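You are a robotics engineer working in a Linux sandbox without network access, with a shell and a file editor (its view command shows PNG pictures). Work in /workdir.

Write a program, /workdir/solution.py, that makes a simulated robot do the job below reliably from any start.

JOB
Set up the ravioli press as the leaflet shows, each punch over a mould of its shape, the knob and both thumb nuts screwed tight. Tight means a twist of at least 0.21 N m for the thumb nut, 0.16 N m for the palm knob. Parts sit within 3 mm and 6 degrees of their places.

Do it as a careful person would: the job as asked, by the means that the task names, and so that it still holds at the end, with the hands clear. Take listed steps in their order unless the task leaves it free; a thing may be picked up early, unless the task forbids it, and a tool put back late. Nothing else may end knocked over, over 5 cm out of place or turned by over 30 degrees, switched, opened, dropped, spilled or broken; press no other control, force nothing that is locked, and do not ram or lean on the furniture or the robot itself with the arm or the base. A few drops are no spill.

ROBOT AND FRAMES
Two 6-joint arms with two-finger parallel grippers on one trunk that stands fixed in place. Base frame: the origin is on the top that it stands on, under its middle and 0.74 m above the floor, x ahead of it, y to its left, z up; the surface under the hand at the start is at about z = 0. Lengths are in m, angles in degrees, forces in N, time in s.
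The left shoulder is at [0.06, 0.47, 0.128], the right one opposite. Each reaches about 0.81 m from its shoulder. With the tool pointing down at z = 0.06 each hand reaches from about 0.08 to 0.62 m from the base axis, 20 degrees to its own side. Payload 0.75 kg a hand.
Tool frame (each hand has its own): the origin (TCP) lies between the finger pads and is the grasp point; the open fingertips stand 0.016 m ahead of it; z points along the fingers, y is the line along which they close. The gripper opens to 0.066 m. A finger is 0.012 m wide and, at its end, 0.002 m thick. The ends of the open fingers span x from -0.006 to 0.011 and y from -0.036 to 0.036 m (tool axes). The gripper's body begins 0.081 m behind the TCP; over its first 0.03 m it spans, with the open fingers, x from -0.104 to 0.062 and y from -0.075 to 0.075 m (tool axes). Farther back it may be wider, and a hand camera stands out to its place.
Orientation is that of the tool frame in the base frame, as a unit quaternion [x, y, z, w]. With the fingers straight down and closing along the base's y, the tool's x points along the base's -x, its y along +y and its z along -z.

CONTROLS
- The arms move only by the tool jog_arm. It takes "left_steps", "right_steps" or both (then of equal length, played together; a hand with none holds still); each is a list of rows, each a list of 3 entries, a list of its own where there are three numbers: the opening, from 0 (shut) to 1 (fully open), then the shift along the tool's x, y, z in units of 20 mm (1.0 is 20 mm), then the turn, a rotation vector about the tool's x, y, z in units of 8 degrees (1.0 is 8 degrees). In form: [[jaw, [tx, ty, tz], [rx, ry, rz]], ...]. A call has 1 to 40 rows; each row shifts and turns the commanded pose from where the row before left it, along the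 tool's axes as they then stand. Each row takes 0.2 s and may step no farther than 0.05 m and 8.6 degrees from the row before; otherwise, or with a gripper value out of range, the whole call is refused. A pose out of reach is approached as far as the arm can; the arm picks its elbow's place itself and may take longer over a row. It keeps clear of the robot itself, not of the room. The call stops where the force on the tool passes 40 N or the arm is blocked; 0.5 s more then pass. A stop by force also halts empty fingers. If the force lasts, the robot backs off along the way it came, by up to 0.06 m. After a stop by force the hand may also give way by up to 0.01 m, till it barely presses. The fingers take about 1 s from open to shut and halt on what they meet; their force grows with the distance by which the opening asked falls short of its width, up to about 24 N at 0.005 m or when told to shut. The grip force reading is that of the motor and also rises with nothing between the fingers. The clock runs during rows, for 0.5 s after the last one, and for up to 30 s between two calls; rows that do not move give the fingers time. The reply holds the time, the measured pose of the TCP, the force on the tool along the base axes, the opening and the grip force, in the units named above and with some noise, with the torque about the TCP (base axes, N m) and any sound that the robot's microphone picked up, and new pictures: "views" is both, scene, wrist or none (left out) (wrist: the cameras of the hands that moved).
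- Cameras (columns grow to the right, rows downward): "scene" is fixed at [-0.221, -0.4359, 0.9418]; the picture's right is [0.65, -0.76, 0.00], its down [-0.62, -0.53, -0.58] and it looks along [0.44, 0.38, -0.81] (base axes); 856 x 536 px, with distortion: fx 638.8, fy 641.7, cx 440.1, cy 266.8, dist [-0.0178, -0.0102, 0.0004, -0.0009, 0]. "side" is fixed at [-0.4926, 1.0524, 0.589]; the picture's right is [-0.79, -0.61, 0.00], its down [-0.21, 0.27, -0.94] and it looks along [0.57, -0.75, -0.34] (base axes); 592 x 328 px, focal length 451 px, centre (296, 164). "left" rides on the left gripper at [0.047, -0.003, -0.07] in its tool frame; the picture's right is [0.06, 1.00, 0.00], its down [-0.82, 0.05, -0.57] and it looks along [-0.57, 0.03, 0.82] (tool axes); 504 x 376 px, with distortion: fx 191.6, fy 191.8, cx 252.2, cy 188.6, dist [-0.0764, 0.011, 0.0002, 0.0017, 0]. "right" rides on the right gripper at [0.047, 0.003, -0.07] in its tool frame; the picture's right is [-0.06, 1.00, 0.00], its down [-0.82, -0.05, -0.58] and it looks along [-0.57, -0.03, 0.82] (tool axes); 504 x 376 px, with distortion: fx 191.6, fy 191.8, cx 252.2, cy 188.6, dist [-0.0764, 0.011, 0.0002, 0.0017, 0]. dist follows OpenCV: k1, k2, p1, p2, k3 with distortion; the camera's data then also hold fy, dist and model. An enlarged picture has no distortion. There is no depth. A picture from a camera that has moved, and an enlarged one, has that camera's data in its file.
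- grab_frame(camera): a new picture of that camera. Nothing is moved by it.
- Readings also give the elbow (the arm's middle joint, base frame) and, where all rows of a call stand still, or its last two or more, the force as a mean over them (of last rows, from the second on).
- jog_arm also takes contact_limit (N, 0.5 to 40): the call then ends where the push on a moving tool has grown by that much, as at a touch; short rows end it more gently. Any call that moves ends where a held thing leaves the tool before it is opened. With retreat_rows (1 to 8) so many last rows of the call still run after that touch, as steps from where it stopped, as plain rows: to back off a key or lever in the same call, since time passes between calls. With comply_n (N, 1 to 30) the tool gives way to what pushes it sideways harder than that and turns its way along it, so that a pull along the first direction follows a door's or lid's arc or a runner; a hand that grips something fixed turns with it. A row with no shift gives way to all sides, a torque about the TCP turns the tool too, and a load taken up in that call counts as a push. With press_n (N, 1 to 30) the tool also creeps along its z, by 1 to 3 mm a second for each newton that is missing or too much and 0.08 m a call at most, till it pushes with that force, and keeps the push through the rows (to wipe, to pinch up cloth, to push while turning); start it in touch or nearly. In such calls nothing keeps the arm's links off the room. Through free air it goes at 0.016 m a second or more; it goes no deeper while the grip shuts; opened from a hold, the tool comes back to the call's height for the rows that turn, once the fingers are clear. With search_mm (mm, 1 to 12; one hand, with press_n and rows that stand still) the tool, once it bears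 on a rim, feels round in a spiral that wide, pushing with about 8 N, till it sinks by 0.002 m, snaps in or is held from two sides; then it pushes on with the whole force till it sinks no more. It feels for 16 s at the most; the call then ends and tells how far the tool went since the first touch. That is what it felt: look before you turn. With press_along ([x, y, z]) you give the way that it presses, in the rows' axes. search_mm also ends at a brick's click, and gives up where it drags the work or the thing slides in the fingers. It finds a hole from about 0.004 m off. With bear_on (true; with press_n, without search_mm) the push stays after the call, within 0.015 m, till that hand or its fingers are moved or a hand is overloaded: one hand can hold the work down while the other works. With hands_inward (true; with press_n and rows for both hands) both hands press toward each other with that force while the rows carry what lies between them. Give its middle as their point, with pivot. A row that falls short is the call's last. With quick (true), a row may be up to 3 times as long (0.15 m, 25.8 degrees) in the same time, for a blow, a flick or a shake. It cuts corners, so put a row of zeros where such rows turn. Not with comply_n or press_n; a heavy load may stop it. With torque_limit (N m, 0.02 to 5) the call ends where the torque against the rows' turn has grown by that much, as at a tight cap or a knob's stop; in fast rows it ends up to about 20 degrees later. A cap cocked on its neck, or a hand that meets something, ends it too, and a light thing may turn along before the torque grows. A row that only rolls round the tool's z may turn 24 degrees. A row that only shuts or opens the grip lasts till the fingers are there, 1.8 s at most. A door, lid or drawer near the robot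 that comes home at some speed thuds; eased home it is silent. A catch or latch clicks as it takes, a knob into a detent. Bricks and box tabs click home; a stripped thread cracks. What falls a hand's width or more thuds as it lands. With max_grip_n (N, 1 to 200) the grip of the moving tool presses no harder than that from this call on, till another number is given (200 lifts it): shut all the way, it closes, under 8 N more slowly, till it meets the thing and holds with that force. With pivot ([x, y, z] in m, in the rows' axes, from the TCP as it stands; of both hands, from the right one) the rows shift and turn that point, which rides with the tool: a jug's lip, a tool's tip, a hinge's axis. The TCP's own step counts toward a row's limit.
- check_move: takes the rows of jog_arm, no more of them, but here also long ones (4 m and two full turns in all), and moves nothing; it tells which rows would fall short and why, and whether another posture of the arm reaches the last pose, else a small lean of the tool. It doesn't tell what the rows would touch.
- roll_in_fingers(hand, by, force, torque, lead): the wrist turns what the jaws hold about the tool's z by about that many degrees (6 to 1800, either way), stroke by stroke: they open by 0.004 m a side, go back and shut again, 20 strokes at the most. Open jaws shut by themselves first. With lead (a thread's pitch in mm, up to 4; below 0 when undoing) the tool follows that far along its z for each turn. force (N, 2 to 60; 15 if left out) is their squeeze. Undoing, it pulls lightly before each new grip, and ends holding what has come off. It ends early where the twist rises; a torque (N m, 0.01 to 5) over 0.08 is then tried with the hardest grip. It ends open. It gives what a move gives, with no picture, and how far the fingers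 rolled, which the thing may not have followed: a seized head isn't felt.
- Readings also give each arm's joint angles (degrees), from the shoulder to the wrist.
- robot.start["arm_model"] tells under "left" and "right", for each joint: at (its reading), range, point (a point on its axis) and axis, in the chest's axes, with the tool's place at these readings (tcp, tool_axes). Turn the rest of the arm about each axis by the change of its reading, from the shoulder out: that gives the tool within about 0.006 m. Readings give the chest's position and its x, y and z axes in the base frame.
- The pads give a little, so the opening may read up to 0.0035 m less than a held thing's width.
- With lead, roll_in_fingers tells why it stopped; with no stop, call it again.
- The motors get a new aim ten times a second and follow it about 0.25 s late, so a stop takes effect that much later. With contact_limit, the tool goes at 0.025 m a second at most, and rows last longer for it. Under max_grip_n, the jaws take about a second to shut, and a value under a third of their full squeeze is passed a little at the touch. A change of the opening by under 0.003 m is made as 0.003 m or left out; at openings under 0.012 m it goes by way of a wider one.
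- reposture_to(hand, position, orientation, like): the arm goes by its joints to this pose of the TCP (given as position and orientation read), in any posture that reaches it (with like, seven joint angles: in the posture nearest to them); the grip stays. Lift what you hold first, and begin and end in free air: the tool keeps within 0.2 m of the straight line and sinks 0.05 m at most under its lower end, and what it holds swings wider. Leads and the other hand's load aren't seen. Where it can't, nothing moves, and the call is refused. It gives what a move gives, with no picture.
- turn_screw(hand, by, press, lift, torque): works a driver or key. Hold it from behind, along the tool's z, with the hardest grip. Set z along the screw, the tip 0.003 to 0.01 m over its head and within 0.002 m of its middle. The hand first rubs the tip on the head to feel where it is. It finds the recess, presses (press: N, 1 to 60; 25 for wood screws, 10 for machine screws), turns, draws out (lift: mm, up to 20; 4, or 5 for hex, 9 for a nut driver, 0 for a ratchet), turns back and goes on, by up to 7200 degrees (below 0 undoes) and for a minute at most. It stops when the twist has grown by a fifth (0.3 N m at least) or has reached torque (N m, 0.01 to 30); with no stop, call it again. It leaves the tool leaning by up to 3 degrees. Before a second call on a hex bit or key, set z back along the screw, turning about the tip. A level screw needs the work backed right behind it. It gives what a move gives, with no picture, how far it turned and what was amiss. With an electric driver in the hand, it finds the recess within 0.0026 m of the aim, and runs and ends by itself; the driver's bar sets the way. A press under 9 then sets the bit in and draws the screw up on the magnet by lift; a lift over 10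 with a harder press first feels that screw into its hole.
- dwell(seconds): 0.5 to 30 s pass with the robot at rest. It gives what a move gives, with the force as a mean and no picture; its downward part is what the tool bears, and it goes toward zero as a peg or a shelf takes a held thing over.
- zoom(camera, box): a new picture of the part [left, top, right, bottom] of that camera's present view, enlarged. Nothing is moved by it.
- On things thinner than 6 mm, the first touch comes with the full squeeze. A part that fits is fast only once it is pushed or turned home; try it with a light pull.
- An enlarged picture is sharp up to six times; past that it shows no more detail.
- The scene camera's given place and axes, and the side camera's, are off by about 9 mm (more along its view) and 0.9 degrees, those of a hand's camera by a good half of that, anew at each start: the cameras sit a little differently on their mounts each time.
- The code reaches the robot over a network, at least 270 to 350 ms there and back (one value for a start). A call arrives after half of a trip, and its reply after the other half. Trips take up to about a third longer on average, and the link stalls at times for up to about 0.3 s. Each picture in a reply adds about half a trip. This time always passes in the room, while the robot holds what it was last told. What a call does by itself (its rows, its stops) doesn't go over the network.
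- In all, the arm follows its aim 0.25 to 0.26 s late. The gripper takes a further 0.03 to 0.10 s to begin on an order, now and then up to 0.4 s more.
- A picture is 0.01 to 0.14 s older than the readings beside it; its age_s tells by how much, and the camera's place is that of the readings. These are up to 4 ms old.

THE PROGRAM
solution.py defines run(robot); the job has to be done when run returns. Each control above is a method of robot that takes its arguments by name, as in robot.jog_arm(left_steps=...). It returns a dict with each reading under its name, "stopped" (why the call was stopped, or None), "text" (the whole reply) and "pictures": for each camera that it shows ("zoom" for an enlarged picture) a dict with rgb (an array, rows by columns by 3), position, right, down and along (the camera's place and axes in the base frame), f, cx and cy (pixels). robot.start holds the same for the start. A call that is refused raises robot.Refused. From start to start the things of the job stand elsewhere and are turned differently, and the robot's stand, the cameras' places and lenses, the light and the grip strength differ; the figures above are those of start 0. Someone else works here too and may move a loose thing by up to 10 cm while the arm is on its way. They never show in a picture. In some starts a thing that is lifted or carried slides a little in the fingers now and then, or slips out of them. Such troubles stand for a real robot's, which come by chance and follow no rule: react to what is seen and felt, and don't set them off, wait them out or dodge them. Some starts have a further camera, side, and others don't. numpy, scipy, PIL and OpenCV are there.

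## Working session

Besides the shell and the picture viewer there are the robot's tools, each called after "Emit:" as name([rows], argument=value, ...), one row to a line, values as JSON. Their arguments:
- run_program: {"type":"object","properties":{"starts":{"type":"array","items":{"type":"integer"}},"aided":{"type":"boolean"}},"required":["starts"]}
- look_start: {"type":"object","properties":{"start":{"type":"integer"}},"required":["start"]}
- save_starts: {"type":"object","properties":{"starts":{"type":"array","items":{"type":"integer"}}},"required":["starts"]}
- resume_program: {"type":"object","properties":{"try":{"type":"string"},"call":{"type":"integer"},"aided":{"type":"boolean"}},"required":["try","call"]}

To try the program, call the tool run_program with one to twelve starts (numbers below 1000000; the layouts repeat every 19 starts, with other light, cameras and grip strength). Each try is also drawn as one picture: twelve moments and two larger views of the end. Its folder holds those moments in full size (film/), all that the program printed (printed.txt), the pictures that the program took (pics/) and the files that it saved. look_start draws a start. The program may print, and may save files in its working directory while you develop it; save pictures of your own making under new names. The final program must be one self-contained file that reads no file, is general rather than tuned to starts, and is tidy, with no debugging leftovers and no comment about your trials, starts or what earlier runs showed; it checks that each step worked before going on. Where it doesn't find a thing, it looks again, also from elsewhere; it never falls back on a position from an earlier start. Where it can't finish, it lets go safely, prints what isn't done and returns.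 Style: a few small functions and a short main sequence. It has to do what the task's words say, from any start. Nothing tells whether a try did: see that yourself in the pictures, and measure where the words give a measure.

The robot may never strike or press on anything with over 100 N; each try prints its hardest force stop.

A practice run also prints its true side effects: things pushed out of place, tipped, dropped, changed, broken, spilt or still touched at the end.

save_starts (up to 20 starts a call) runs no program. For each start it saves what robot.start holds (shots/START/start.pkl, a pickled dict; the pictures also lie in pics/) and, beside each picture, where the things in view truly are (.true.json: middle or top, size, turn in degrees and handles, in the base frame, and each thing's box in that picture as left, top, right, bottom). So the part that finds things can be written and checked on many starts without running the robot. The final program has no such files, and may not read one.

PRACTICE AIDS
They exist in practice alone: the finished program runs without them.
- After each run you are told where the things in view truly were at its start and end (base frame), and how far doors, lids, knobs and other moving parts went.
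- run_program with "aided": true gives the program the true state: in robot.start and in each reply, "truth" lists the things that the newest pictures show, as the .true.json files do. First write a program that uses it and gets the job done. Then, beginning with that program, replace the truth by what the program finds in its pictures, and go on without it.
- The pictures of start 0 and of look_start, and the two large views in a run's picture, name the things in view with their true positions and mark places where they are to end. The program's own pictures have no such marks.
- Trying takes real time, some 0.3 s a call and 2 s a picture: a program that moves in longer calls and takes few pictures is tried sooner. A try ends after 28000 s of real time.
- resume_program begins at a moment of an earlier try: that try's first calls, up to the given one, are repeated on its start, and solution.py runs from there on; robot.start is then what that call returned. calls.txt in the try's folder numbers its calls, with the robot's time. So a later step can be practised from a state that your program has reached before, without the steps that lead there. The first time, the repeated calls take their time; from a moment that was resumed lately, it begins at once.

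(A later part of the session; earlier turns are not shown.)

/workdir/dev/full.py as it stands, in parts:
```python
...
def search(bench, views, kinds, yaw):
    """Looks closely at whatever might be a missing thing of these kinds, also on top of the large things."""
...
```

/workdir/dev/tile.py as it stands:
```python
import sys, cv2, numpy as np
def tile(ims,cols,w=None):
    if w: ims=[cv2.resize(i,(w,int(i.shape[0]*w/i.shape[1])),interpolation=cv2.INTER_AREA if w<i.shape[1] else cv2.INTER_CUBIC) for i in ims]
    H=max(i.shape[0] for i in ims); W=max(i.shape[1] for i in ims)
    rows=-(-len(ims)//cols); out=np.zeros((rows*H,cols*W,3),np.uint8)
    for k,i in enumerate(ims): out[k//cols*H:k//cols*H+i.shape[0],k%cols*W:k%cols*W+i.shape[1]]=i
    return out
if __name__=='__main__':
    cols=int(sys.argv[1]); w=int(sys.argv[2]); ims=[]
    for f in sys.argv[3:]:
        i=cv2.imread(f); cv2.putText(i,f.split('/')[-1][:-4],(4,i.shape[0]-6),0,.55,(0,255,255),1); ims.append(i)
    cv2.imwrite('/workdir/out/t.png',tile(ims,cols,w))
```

Emit:
run_program(starts=[247,249,250,252,253,256,258,259])

```text
start 247: the program ran to its end; ended at 2689 s after 1444 calls; force stops 0; side effects: none; picture: runs/038_start247/film.png
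truly, at the start (base frame, m): round mould middle [0.262, -0.076, 0.01], turned -132.0 degrees; round punch middle [0.477, -0.188, 0.019], turned -117.0 degrees; round mould middle [0.076, -0.264, 0.01], turned -51.0 degrees; round punch middle [0.424, -0.185, 0.016], turned -11.0 degrees; round mould middle [0.16, -0.27, 0.01], turned 100.0 degrees; round punch middle [0.152, -0.368, 0.019], turned -117.0 degrees; square mould middle [0.145, -0.184, 0.01], turned 97.0 degrees; square punch middle [0.495, -0.08, 0.019], turned -165.0 degrees; square mould middle [0.585, -0.318, 0.01], turned -22.0 degrees; square punch middle [0.528, -0.255, 0.019], turned 3.0 degrees; square mould middle [0.287, -0.392, 0.01], turned 119.0 degrees; square punch middle [0.352, -0.264, 0.019], turned 42.0 degrees; punch carrier middle [0.194, 0.277, 0.011], turned -168.0 degrees; top plate middle [0.514, 0.37, 0.019], turned 88.0 degrees; coil spring middle [0.48, 0.166, 0.025], turned 175.0 degrees; coil spring middle [0.187, -0.031, 0.025], turned 147.0 degrees
truly, at the end (base frame, m): round mould middle [0.411, -0.062, 0.022], turned -175.0 degrees; round punch middle [0.41, -0.062, 0.075], turned 168.0 degrees; round mould middle [0.411, 0.061, 0.022], turned -63.0 degrees; round punch middle [0.411, 0.062, 0.075], turned 108.0 degrees; round mould middle [0.411, 0.0, 0.022], turned 101.0 degrees; round punch middle [0.411, 0.0, 0.075], turned 36.0 degrees; square mould middle [0.349, 0.063, 0.022], turned 90.0 degrees; square punch middle [0.349, 0.062, 0.075], turned -179.0 degrees; square mould middle [0.349, -0.062, 0.022], turned 90.0 degrees; square punch middle [0.349, 0.0, 0.075], turned 0.0 degrees; square mould middle [0.349, 0.001, 0.022], turned -180.0 degrees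; square punch middle [0.348, -0.062, 0.075], turned 0.0 degrees; punch carrier middle [0.38, 0.0, 0.083], turned -90.0 degrees; top plate middle [0.38, 0.0, 0.113], turned 90.0 degrees; coil spring middle [0.38, -0.113, 0.047], turned 85.0 degrees; coil spring middle [0.38, 0.113, 0.047], turned 180.0 degrees
top plate: a part under it is out of its seat
The press is set up.

start 249: the program ran to its end; ended at 2956 s after 1596 calls; force stops 0; side effects: none; picture: runs/038_start249/film.png
truly, at the start (base frame, m): round mould middle [0.202, -0.021, 0.01], turned -58.0 degrees; round punch middle [0.65, -0.279, 0.019], turned -72.0 degrees; round mould middle [0.1, -0.306, 0.01], turned -174.0 degrees; round punch middle [0.476, -0.305, 0.021], turned -90.0 degrees; round mould middle [0.323, -0.364, 0.01], turned -84.0 degrees; round punch middle [0.561, -0.299, 0.019], turned 117.0 degrees; square mould middle [0.337, -0.214, 0.01], turned -12.0 degrees; square punch middle [0.476, -0.243, 0.021], turned -90.0 degrees; square mould middle [0.221, -0.224, 0.01], turned -12.0 degrees; square punch middle [0.072, -0.239, 0.019], turned 152.0 degrees; square mould middle [0.268, -0.294, 0.01], turned -16.0 degrees; square punch middle [0.429, -0.17, 0.019], turned 107.0 degrees; punch carrier middle [0.19, 0.274, 0.011], turned -100.0 degrees; top plate middle [0.457, 0.317, 0.019], turned -89.0 degrees; coil spring middle [0.486, 0.055, 0.025], turned 113.0 degrees; coil spring middle [0.212, -0.084, 0.025], turned 149.0 degrees
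truly, at the end (base frame, m): round mould middle [0.411, 0.062, 0.022], turned -13.0 degrees; round mould middle [0.411, 0.0, 0.022], turned 171.0 degrees; round punch middle [0.41, -0.062, 0.075], turned -146.0 degrees; round mould middle [0.411, -0.062, 0.022], turned -100.0 degrees; round punch middle [0.411, 0.0, 0.075], turned 115.0 degrees; square mould middle [0.349, 0.062, 0.022], turned -1.0 degrees; square punch middle [0.349, 0.063, 0.075], turned 0.0 degrees; square mould middle [0.348, -0.062, 0.022], turned 0.0 degrees; square punch middle [0.35, 0.001, 0.075], turned 90.0 degrees; square mould middle [0.349, -0.001, 0.022], turned 0.0 degrees; square punch middle [0.348, -0.061, 0.075], turned 0.0 degrees; punch carrier middle [0.38, 0.0, 0.083], turned -90.0 degrees; top plate middle [0.38, 0.0, 0.113], turned -90.0 degrees; coil spring middle [0.38, 0.113, 0.047], turned 117.0 degrees; coil spring middle [0.38, -0.113, 0.047], turned 108.0 degrees; thumb nut middle [0.38, -0.113, 0.107], turned 158.0 degrees
round mould: it was not where it had been
carrier: it has swung too far in the fingers
square punch: it has swung too far in the fingers
The press is set up.

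start 250: the program ran to its end; ended at 2507 s after 1323 calls; force stops 0; side effects: none; picture: runs/038_start250/film.png
truly, at the start (base frame, m): round mould middle [0.281, -0.175, 0.01], turned 157.0 degrees; round punch middle [0.365, -0.366, 0.021], turned 113.0 degrees; round mould middle [0.182, -0.089, 0.01], turned 119.0 degrees; round punch middle [0.523, -0.269, 0.019], turned 53.0 degrees; round mould middle [0.279, -0.28, 0.01], turned 52.0 degrees; round punch middle [0.53, -0.37, 0.019], turned -120.0 degrees; square mould middle [0.06, -0.09, 0.01], turned 98.0 degrees; square punch middle [0.217, -0.206, 0.019], turned 83.0 degrees; square mould middle [0.19, -0.325, 0.01], turned 123.0 degrees; square punch middle [0.443, -0.473, 0.019], turned 59.0 degrees; square mould middle [0.098, -0.307, 0.01], turned 175.0 degrees; square punch middle [0.403, -0.153, 0.019], turned 118.0 degrees; punch carrier middle [0.145, 0.297, 0.011], turned 13.0 degrees; top plate middle [0.449, 0.411, 0.019], turned 91.0 degrees; coil spring middle [0.386, 0.175, 0.025], turned 136.0 degrees; coil spring middle [0.374, 0.234, 0.025], turned -151.0 degrees
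truly, at the end (base frame, m): round mould middle [0.361, 0.062, 0.022], turned 170.0 degrees; round punch middle [0.36, 0.062, 0.075], turned 144.0 degrees; round mould middle [0.361, -0.062, 0.022], turned 133.0 degrees; round punch middle [0.361, -0.063, 0.075], turned -7.0 degrees; round mould middle [0.361, 0.0, 0.022], turned 68.0 degrees; round punch middle [0.36, -0.001, 0.075], turned -105.0 degrees; square mould middle [0.3, 0.0, 0.022], turned 90.0 degrees; square punch middle [0.299, 0.0, 0.075], turned 2.0 degrees; square mould middle [0.298, 0.062, 0.022], turned -180.0 degrees; square punch middle [0.299, 0.062, 0.075], turned -180.0 degrees; square mould middle [0.299, -0.062, 0.022], turned -180.0 degrees; square punch middle [0.299, -0.062, 0.075], turned 1.0 degrees; punch carrier middle [0.329, 0.0, 0.083], turned -90.0 degrees; top plate middle [0.33, 0.0, 0.113], turned 90.0 degrees; coil spring middle [0.33, 0.113, 0.047], turned 50.0 degrees; coil spring middle [0.329, -0.113, 0.047], turned -35.0 degrees
round mould: it was not where it had been
spring: stopped in row 11 (left hand): the held thing left the tool; the commanded pose is now the measured one
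The press is set up.

start 252: the program ran to its end; ended at 2211 s after 1173 calls; force stops 0; side effects: none; picture: runs/038_start252/film.png
truly, at the start (base frame, m): round mould middle [0.273, -0.035, 0.01], turned 34.0 degrees; round punch middle [0.326, -0.316, 0.019], turned -167.0 degrees; round mould middle [0.106, -0.094, 0.01], turned -5.0 degrees; round punch middle [0.564, -0.287, 0.019], turned -176.0 degrees; round mould middle [0.034, -0.113, 0.01], turned 130.0 degrees; round punch middle [0.587, -0.162, 0.019], turned 85.0 degrees; square mould middle [0.325, -0.133, 0.01], turned -5.0 degrees; square punch middle [0.469, -0.034, 0.019], turned 129.0 degrees; square mould middle [0.204, 0.021, 0.01], turned -7.0 degrees; square punch middle [0.467, 0.025, 0.019], turned 84.0 degrees; square mould middle [0.127, 0.018, 0.01], turned 179.0 degrees; square punch middle [0.259, -0.108, 0.019], turned -160.0 degrees; punch carrier middle [0.292, 0.401, 0.011], turned 92.0 degrees; top plate middle [0.546, 0.442, 0.019], turned -5.0 degrees; coil spring middle [0.213, -0.055, 0.025], turned 40.0 degrees; coil spring middle [0.442, 0.315, 0.025], turned 92.0 degrees
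truly, at the end (base frame, m): round mould middle [0.411, 0.1, 0.022], turned 19.0 degrees; round punch middle [0.411, 0.162, 0.075], turned -93.0 degrees; round mould middle [0.411, 0.038, 0.022], turned 40.0 degrees; round punch middle [0.411, 0.038, 0.075], turned -162.0 degrees; round mould middle [0.411, 0.162, 0.022], turned 86.0 degrees; round punch middle [0.411, 0.1, 0.075], turned 103.0 degrees; square mould middle [0.349, 0.162, 0.022], turned 0.0 degrees; square punch middle [0.349, 0.162, 0.075], turned -180.0 degrees; square mould middle [0.349, 0.038, 0.022], turned 0.0 degrees; square punch middle [0.349, 0.1, 0.075], turned 90.0 degrees; square mould middle [0.349, 0.1, 0.022], turned -180.0 degrees; square punch middle [0.349, 0.038, 0.075], turned -90.0 degrees; punch carrier middle [0.38, 0.1, 0.083], turned -90.0 degrees; top plate middle [0.38, 0.101, 0.113], turned -90.0 degrees; coil spring middle [0.38, -0.012, 0.047], turned 24.0 degrees; coil spring middle [0.38, 0.212, 0.047], turned 78.0 degrees
The press is set up.

start 253: the program ran to its end; ended at 2325 s after 1263 calls; force stops 0; side effects: none; picture: runs/038_start253/film.png
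truly, at the start (base frame, m): round mould middle [0.331, -0.067, 0.01], turned 99.0 degrees; round punch middle [0.227, -0.093, 0.019], turned -80.0 degrees; round mould middle [0.192, 0.129, 0.01], turned -25.0 degrees; round punch middle [0.442, -0.055, 0.019], turned 39.0 degrees; round mould middle [0.304, -0.284, 0.01], turned 27.0 degrees; round punch middle [0.332, -0.15, 0.019], turned 79.0 degrees; square mould middle [0.1, -0.071, 0.01], turned 20.0 degrees; square punch middle [0.476, -0.143, 0.021], turned -90.0 degrees; square mould middle [0.118, -0.164, 0.01], turned -157.0 degrees; square punch middle [0.643, -0.212, 0.019], turned -42.0 degrees; square mould middle [0.174, -0.318, 0.01], turned -47.0 degrees; square punch middle [0.62, -0.36, 0.019], turned 176.0 degrees; punch carrier middle [0.313, 0.422, 0.011], turned -90.0 degrees; top plate middle [0.555, 0.492, 0.019], turned -29.0 degrees; coil spring middle [0.222, 0.066, 0.025], turned 64.0 degrees; coil spring middle [0.307, 0.256, 0.025], turned 146.0 degrees
truly, at the end (base frame, m): round mould middle [0.411, 0.162, 0.022], turned 163.0 degrees; round punch middle [0.41, 0.161, 0.075], turned -37.0 degrees; round mould middle [0.411, 0.038, 0.022], turned -55.0 degrees; round punch middle [0.411, 0.037, 0.075], turned -5.0 degrees; round mould middle [0.411, 0.1, 0.022], turned 116.0 degrees; round punch middle [0.411, 0.099, 0.075], turned 122.0 degrees; square mould middle [0.349, 0.1, 0.022], turned 0.0 degrees; square punch middle [0.349, 0.1, 0.075], turned 0.0 degrees; square mould middle [0.348, 0.038, 0.022], turned -180.0 degrees; square punch middle [0.349, 0.161, 0.075], turned 0.0 degrees; square mould middle [0.349, 0.162, 0.022], turned 1.0 degrees; square punch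 middle [0.349, 0.037, 0.075], turned -90.0 degrees; punch carrier middle [0.38, 0.099, 0.083], turned -90.0 degrees; top plate middle [0.38, 0.101, 0.113], turned -90.0 degrees; coil spring middle [0.381, 0.213, 0.047], turned 81.0 degrees; coil spring middle [0.38, -0.013, 0.047], turned 135.0 degrees
square mould: stopped in row 7 (right hand): the held thing left the tool; the commanded pose is now the measured one
The press is set up.

start 256: the program ran to its end; ended at 2188 s after 1152 calls; force stops 0; side effects: none; picture: runs/038_start256/film.png
truly, at the start (base frame, m): round mould middle [0.116, -0.106, 0.01], turned -94.0 degrees; round punch middle [0.548, -0.308, 0.019], turned -176.0 degrees; round mould middle [0.394, -0.181, 0.01], turned 0.0 degrees; round punch middle [0.643, -0.273, 0.019], turned 91.0 degrees; round mould middle [0.306, -0.192, 0.01], turned 6.0 degrees; round punch middle [0.477, -0.305, 0.021], turned -53.0 degrees; square mould middle [0.307, -0.404, 0.01], turned 50.0 degrees; square punch middle [0.484, -0.164, 0.019], turned -88.0 degrees; square mould middle [0.288, -0.274, 0.01], turned -14.0 degrees; square punch middle [0.25, -0.023, 0.019], turned -21.0 degrees; square mould middle [0.187, -0.364, 0.01], turned -110.0 degrees; square punch middle [0.625, -0.393, 0.019], turned -108.0 degrees; punch carrier middle [0.27, 0.352, 0.011], turned 96.0 degrees; top plate middle [0.456, 0.294, 0.019], turned -88.0 degrees; coil spring middle [0.259, -0.127, 0.025], turned -88.0 degrees; coil spring middle [0.176, -0.155, 0.025], turned -156.0 degrees
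truly, at the end (base frame, m): round mould middle [0.411, 0.062, 0.022], turned -107.0 degrees; round punch middle [0.411, -0.061, 0.075], turned -159.0 degrees; round mould middle [0.41, -0.062, 0.022], turned 61.0 degrees; round punch middle [0.411, 0.0, 0.075], turned 61.0 degrees; round mould middle [0.411, 0.0, 0.022], turned 5.0 degrees; round punch middle [0.411, 0.062, 0.075], turned -8.0 degrees; square mould middle [0.349, -0.061, 0.022], turned 90.0 degrees; square punch middle [0.35, -0.062, 0.075], turned -90.0 degrees; square mould middle [0.349, 0.062, 0.022], turned 0.0 degrees; square punch middle [0.348, 0.062, 0.075], turned 90.0 degrees; square mould middle [0.349, 0.0, 0.022], turned 180.0 degrees; square punch middle [0.349, 0.0, 0.075], turned -90.0 degrees; punch carrier middle [0.38, 0.0, 0.083], turned -90.0 degrees; top plate middle [0.38, 0.0, 0.113], turned -90.0 degrees; coil spring middle [0.38, -0.113, 0.047], turned -100.0 degrees; coil spring middle [0.379, 0.113, 0.047], turned -123.0 degrees
The press is set up.

start 258: the program ran to its end; ended at 2074 s after 1167 calls; force stops 0; side effects: none; picture: runs/038_start258/film.png
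truly, at the start (base frame, m): round mould middle [0.256, -0.093, 0.01], turned -78.0 degrees; round punch middle [0.437, -0.084, 0.019], turned 72.0 degrees; round mould middle [0.173, 0.081, 0.01], turned 152.0 degrees; round punch middle [0.602, -0.268, 0.019], turned 38.0 degrees; round mould middle [0.284, -0.186, 0.01], turned -7.0 degrees; round punch middle [0.485, -0.163, 0.019], turned -52.0 degrees; square mould middle [0.435, 0.036, 0.01], turned 30.0 degrees; square punch middle [0.124, -0.005, 0.019], turned -39.0 degrees; square mould middle [0.101, -0.294, 0.01], turned 8.0 degrees; square punch middle [0.371, -0.081, 0.019], turned 134.0 degrees; square mould middle [0.171, -0.142, 0.01], turned -129.0 degrees; square punch middle [0.42, -0.402, 0.019], turned 126.0 degrees; punch carrier middle [0.258, 0.453, 0.011], turned -96.0 degrees; top plate middle [0.479, 0.503, 0.019], turned -171.0 degrees; coil spring middle [0.23, 0.099, 0.025], turned 4.0 degrees; coil spring middle [0.302, 0.279, 0.025], turned -75.0 degrees
truly, at the end (base frame, m): round mould middle [0.361, 0.038, 0.022], turned -78.0 degrees; round punch middle [0.361, 0.038, 0.075], turned 36.0 degrees; round mould middle [0.361, 0.1, 0.022], turned 138.0 degrees; round punch middle [0.361, 0.163, 0.075], turned 92.0 degrees; round mould middle [0.36, 0.162, 0.022], turned 68.0 degrees; round punch middle [0.361, 0.101, 0.075], turned -35.0 degrees; square mould middle [0.299, 0.039, 0.022], turned -90.0 degrees; square punch middle [0.299, 0.163, 0.075], turned 1.0 degrees; square mould middle [0.299, 0.162, 0.022], turned -90.0 degrees; square punch middle [0.3, 0.039, 0.075], turned 91.0 degrees; square mould middle [0.299, 0.1, 0.022], turned -90.0 degrees; square punch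 middle [0.299, 0.101, 0.075], turned -179.0 degrees; punch carrier middle [0.33, 0.101, 0.083], turned -90.0 degrees; top plate middle [0.33, 0.1, 0.113], turned 90.0 degrees; coil spring middle [0.33, 0.213, 0.047], turned 20.0 degrees; coil spring middle [0.33, -0.013, 0.047], turned -79.0 degrees
The press is set up.

start 259: the program ran to its end; ended at 2361 s after 1254 calls; force stops 0; side effects: none; picture: runs/038_start259/film.png
truly, at the start (base frame, m): round mould middle [0.238, -0.005, 0.01], turned 130.0 degrees; round punch middle [0.416, -0.153, 0.019], turned -131.0 degrees; round mould middle [0.158, -0.04, 0.01], turned -175.0 degrees; round punch middle [0.489, -0.014, 0.019], turned 179.0 degrees; round mould middle [0.132, -0.252, 0.01], turned 102.0 degrees; round punch middle [0.606, -0.289, 0.019], turned 127.0 degrees; square mould middle [0.206, -0.168, 0.01], turned 176.0 degrees; square punch middle [0.317, -0.162, 0.019], turned -46.0 degrees; square mould middle [0.279, -0.296, 0.01], turned 93.0 degrees; square punch middle [0.184, -0.405, 0.019], turned -88.0 degrees; square mould middle [0.559, -0.364, 0.01], turned -78.0 degrees; square punch middle [0.282, -0.371, 0.019], turned -24.0 degrees; punch carrier middle [0.163, 0.295, 0.011], turned 1.0 degrees; top plate middle [0.532, 0.318, 0.019], turned -171.0 degrees; coil spring middle [0.193, 0.186, 0.025], turned 158.0 degrees; coil spring middle [0.286, 0.16, 0.025], turned 123.0 degrees
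truly, at the end (base frame, m): round mould middle [0.411, 0.0, 0.022], turned 112.0 degrees; round punch middle [0.411, 0.0, 0.075], turned -148.0 degrees; round mould middle [0.411, -0.062, 0.022], turned 126.0 degrees; round punch middle [0.411, -0.062, 0.075], turned -147.0 degrees; round mould middle [0.411, 0.062, 0.022], turned 82.0 degrees; round punch middle [0.41, 0.063, 0.075], turned 167.0 degrees; square mould middle [0.349, 0.0, 0.022], turned -180.0 degrees; square punch middle [0.348, 0.063, 0.075], turned 0.0 degrees; square mould middle [0.349, -0.062, 0.022], turned 180.0 degrees; square punch middle [0.349, -0.062, 0.075], turned -90.0 degrees; square mould middle [0.348, 0.061, 0.022], turned 0.0 degrees; square punch middle [0.349, 0.001, 0.075], turned -90.0 degrees; punch carrier middle [0.38, 0.0, 0.083], turned -90.0 degrees; top plate middle [0.38, -0.001, 0.113], turned 90.0 degrees; coil spring middle [0.38, -0.113, 0.047], turned 90.0 degrees; coil spring middle [0.379, 0.113, 0.047], turned 134.0 degrees
round mould: stopped in row 6 (left hand): the held thing left the tool; the commanded pose is now the measured one
The press is set up.
```

```bash
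cd /workdir; cat > dev/tq.py <<'E'
"""last torques of each screw step, and how it then sits"""
import sys,re
for R in sys.argv[1:]:
    out=[];T=[];n=0
    for l in open(R+'/log.txt'):
        w=l.split()
        if w[2]=='STROKE': n+=1; T=[]
        if w[2]=='DRAW': T.append(float(w[5]))
        if w[2]=='SEAT' and T:
            v=[float(x) for x in re.search(r'\[([^\]]*)\] \S+$',l.strip())[1].split()]
            out.append('%s strokes %d last %s z%.1f'%(w[4],n,T[-3:],v[5])); T=[];n=0
    print(R[-3:],' | '.join(out))
E
python dev/tq.py runs/038*; python - <<'E'
import cv2,glob,numpy as np,sys
sys.path.insert(0,'/workdir/dev')
from tile import tile
ims=[]
for R in sorted(glob.glob('/workdir/runs/038*')):
    im=cv2.imread(R+'/film.png')[600:,:640].copy(); cv2.putText(im,R[-3:],(5,25),0,.9,(0,255,255),2); ims.append(im)
cv2.imwrite('/workdir/out/t.png',tile(ims,3,560))
E
```

```text
247 thumb strokes 8 last [0.42, 0.4] z-0.1 | thumb strokes 8 last [0.35, 0.4, 0.42] z-0.5 | knob strokes 11 last [0.28, 0.35, 0.36] z-0.8
249 thumb strokes 8 last [0.36, 0.39, 0.46] z0.3 | thumb strokes 8 last [0.28, 0.32, 0.44] z0.9 | knob strokes 9 last [0.29, 0.37, 0.37] z-0.9
250 thumb strokes 8 last [0.35, 0.34, 0.42] z-0.5 | thumb strokes 8 last [0.32, 0.42, 0.48] z-0.5 | knob strokes 8 last [0.28, 0.32, 0.36] z-1.0
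252 thumb strokes 8 last [0.33, 0.38, 0.44] z0.5 | thumb strokes 8 last [0.3, 0.4, 0.43] z-0.1 | knob strokes 8 last [0.31, 0.32, 0.39] z-0.8
253 thumb strokes 8 last [0.3, 0.35, 0.45] z-1.1 | thumb strokes 8 last [0.35, 0.48] z-0.4 | knob strokes 8 last [0.29, 0.33, 0.33] z-1.1
256 thumb strokes 8 last [0.35, 0.43] z0.7 | thumb strokes 8 last [0.35, 0.4, 0.46] z-0.5 | knob strokes 8 last [0.35, 0.38] z-1.1
258 thumb strokes 8 last [0.47] z0.7 | thumb strokes 8 last [0.39, 0.46] z-0.3 | knob strokes 8 last [0.3, 0.31, 0.33] z-1.0
259 thumb strokes 8 last [0.23, 0.35, 0.43] z-0.2 | thumb strokes 8 last [0.41, 0.45] z-0.5 | knob strokes 11 last [0.33, 0.3, 0.38] z-1.0
```

View /workdir/out/t.png

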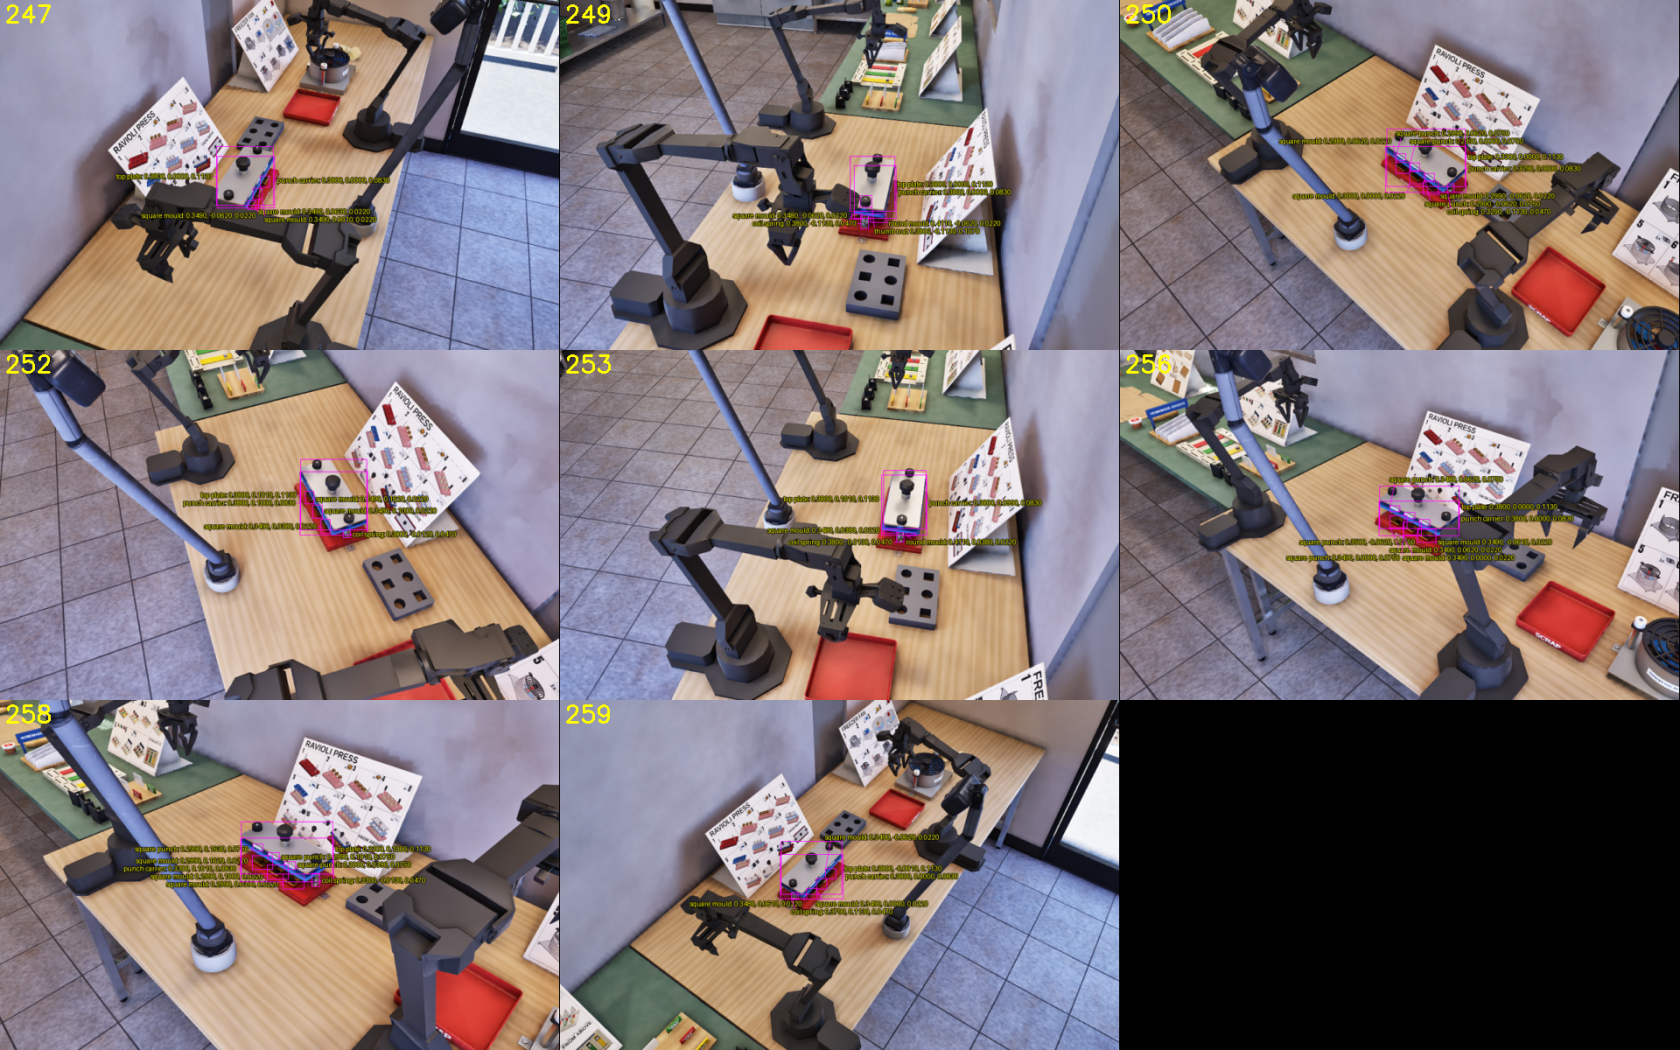

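```bash
cd /workdir && python dev/sm.py runs/038_start247 | sed -n '11,20p' | cut -c1-420; python dev/sm.py runs/038_start249 | grep -E '\*\*' | cut -c1-90; grep -B4 "SETBACK.*swung" runs/038_start249/log.txt | sed 's/  */ /g' | cut -c1-130; grep -E '!! ' runs/038_start247/log.txt | grep -v torque | cut -c1-200
```

```text
#9@489 plan(0.85 r 4) m.97 l.91 S.98/.90 t0 xy1.1 z-.5
#10@521 plan(4.04 r 12) m.92 l.97 S.99/.98 t0 xy.5 z.0
#11@574 plan(-) RELAY m.27 l.96 plan(0.05 l 0) m.84 l.98 S.90/.94 t0 xy.5 z-.8
#12@660 plan(0.22 r 0) m.98 l.97 S1.00/.98 t0 xy.5 z-.4
#13@693 plan(1.30 r 8) m.95 l.80 S.94/.98 t0 xy1.1 z-.1
#14@728 plan(8.88 r 20) m.91 l.79 S.91/.91 t0 xy.8 z-.3
#15@767 S.95/.98 t0 xy.5 z-.3 S1.00/.98 t0 xy.7 z.1 S.97/.97 t0 xy1.5 z.1 S.93/.98 t1 xy.6 z-1.0 S.98/.95 t0 xy.2 z-.8 S.67/.92 t2 xy3.1 z11.3 S.90/.96 t7 xy2.0 z1.9 S.62/.96 t6 xy2.6 z12.6 **799:top plate a part under it is out of its seat** S.56/.29 t0 xy4.4 z-16.4 S.50/.28 t0 xy.7 z2.9 S.36/.27 t0 xy2.0 z-.7 S.96/.98 t0 xy.3 z-.3 S1.00/.98 t0 xy.8 z.0 S1.00/.97 t0 xy1.1 z-.1 S1.00/.99 t1 xy.4 z-.9 S.90/.93 t0 xy.1
#9@894 RELAY m.76 l.84 plan(0.23 r 4) m.96 l.88 S1.00/.91 t0 xy.8 z-.4
#15@955 S.95/.98 t0 xy.5 z-.2 S1.00/.98 t0 xy.6 z-.1 S.87/.97 t0 xy1.4 z.0 S.95/.98 t1 xy.5 z-.9 S.97/.95 t0 xy.3 z-.5 S.98/.97 t0 xy.9 z-.3 plan(1.17 l 8) m.64 l.66 S.74/.76 t1 xy.6 z1.0
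#16@1015 plan(5.20 r 0) m.78 l.86 S.82/.92 t0 xy.6 z7.0 S.69/.89 t0 xy.3 z-.1
#2@191 plan(6.94 l 0) m.02 **196:round mould it was not where it had been** S.32/.00 t0 xy
#8@474 RELAY m.79 l.88 S.69/.56 t0 xy1.0 z-3.0 S.75/.61 t0 xy.6 z.0 S.87/.89 t0 xy.1 z-.0 
#14@949 plan(15.13 r 16) m.57 l.00 **970:square punch it has swung too far in the fingers*
[557 672s] grip 7.70 [-0.05 0.16 -0.42 0.53 0.01 0.65]
[559 676s] travel left 900 171.32 0.00 [379.25 -4.38 171.32] [-54.02 52.85 27.18 -3.92 92.01 38.81]
[561 682s] load 96 0.76 [-11.39 -0.23 0.22 0.85 -3.39 -0.4 ] 7.70
[562 684s] drift 97 0.00 [ 0. 0. -0. 0. 0. 0.]
[562 684s] SETBACK carrier it has swung too far in the fingers
--
[964 1186s] grip 35.00 [ 0.33 -0.32 -0.37 -2.28 -0.79 -2.06]
[967 1189s] travel right 900 169.06 0.00 [348.93 49.06 154.06] [ 58.62 55.31 26.53 8.66 82.87 150.31]
[969 1199s] load 158 1.00 [ 0.82 4.52 0.23 -1.55 0.17 1.11] 35.00
[970 1200s] drift 159 0.77 [ 0.01 -0.03 -0.03 -0.74 0.86 0.2 ]
[970 1200s] SETBACK square punch it has swung too far in the fingers
```

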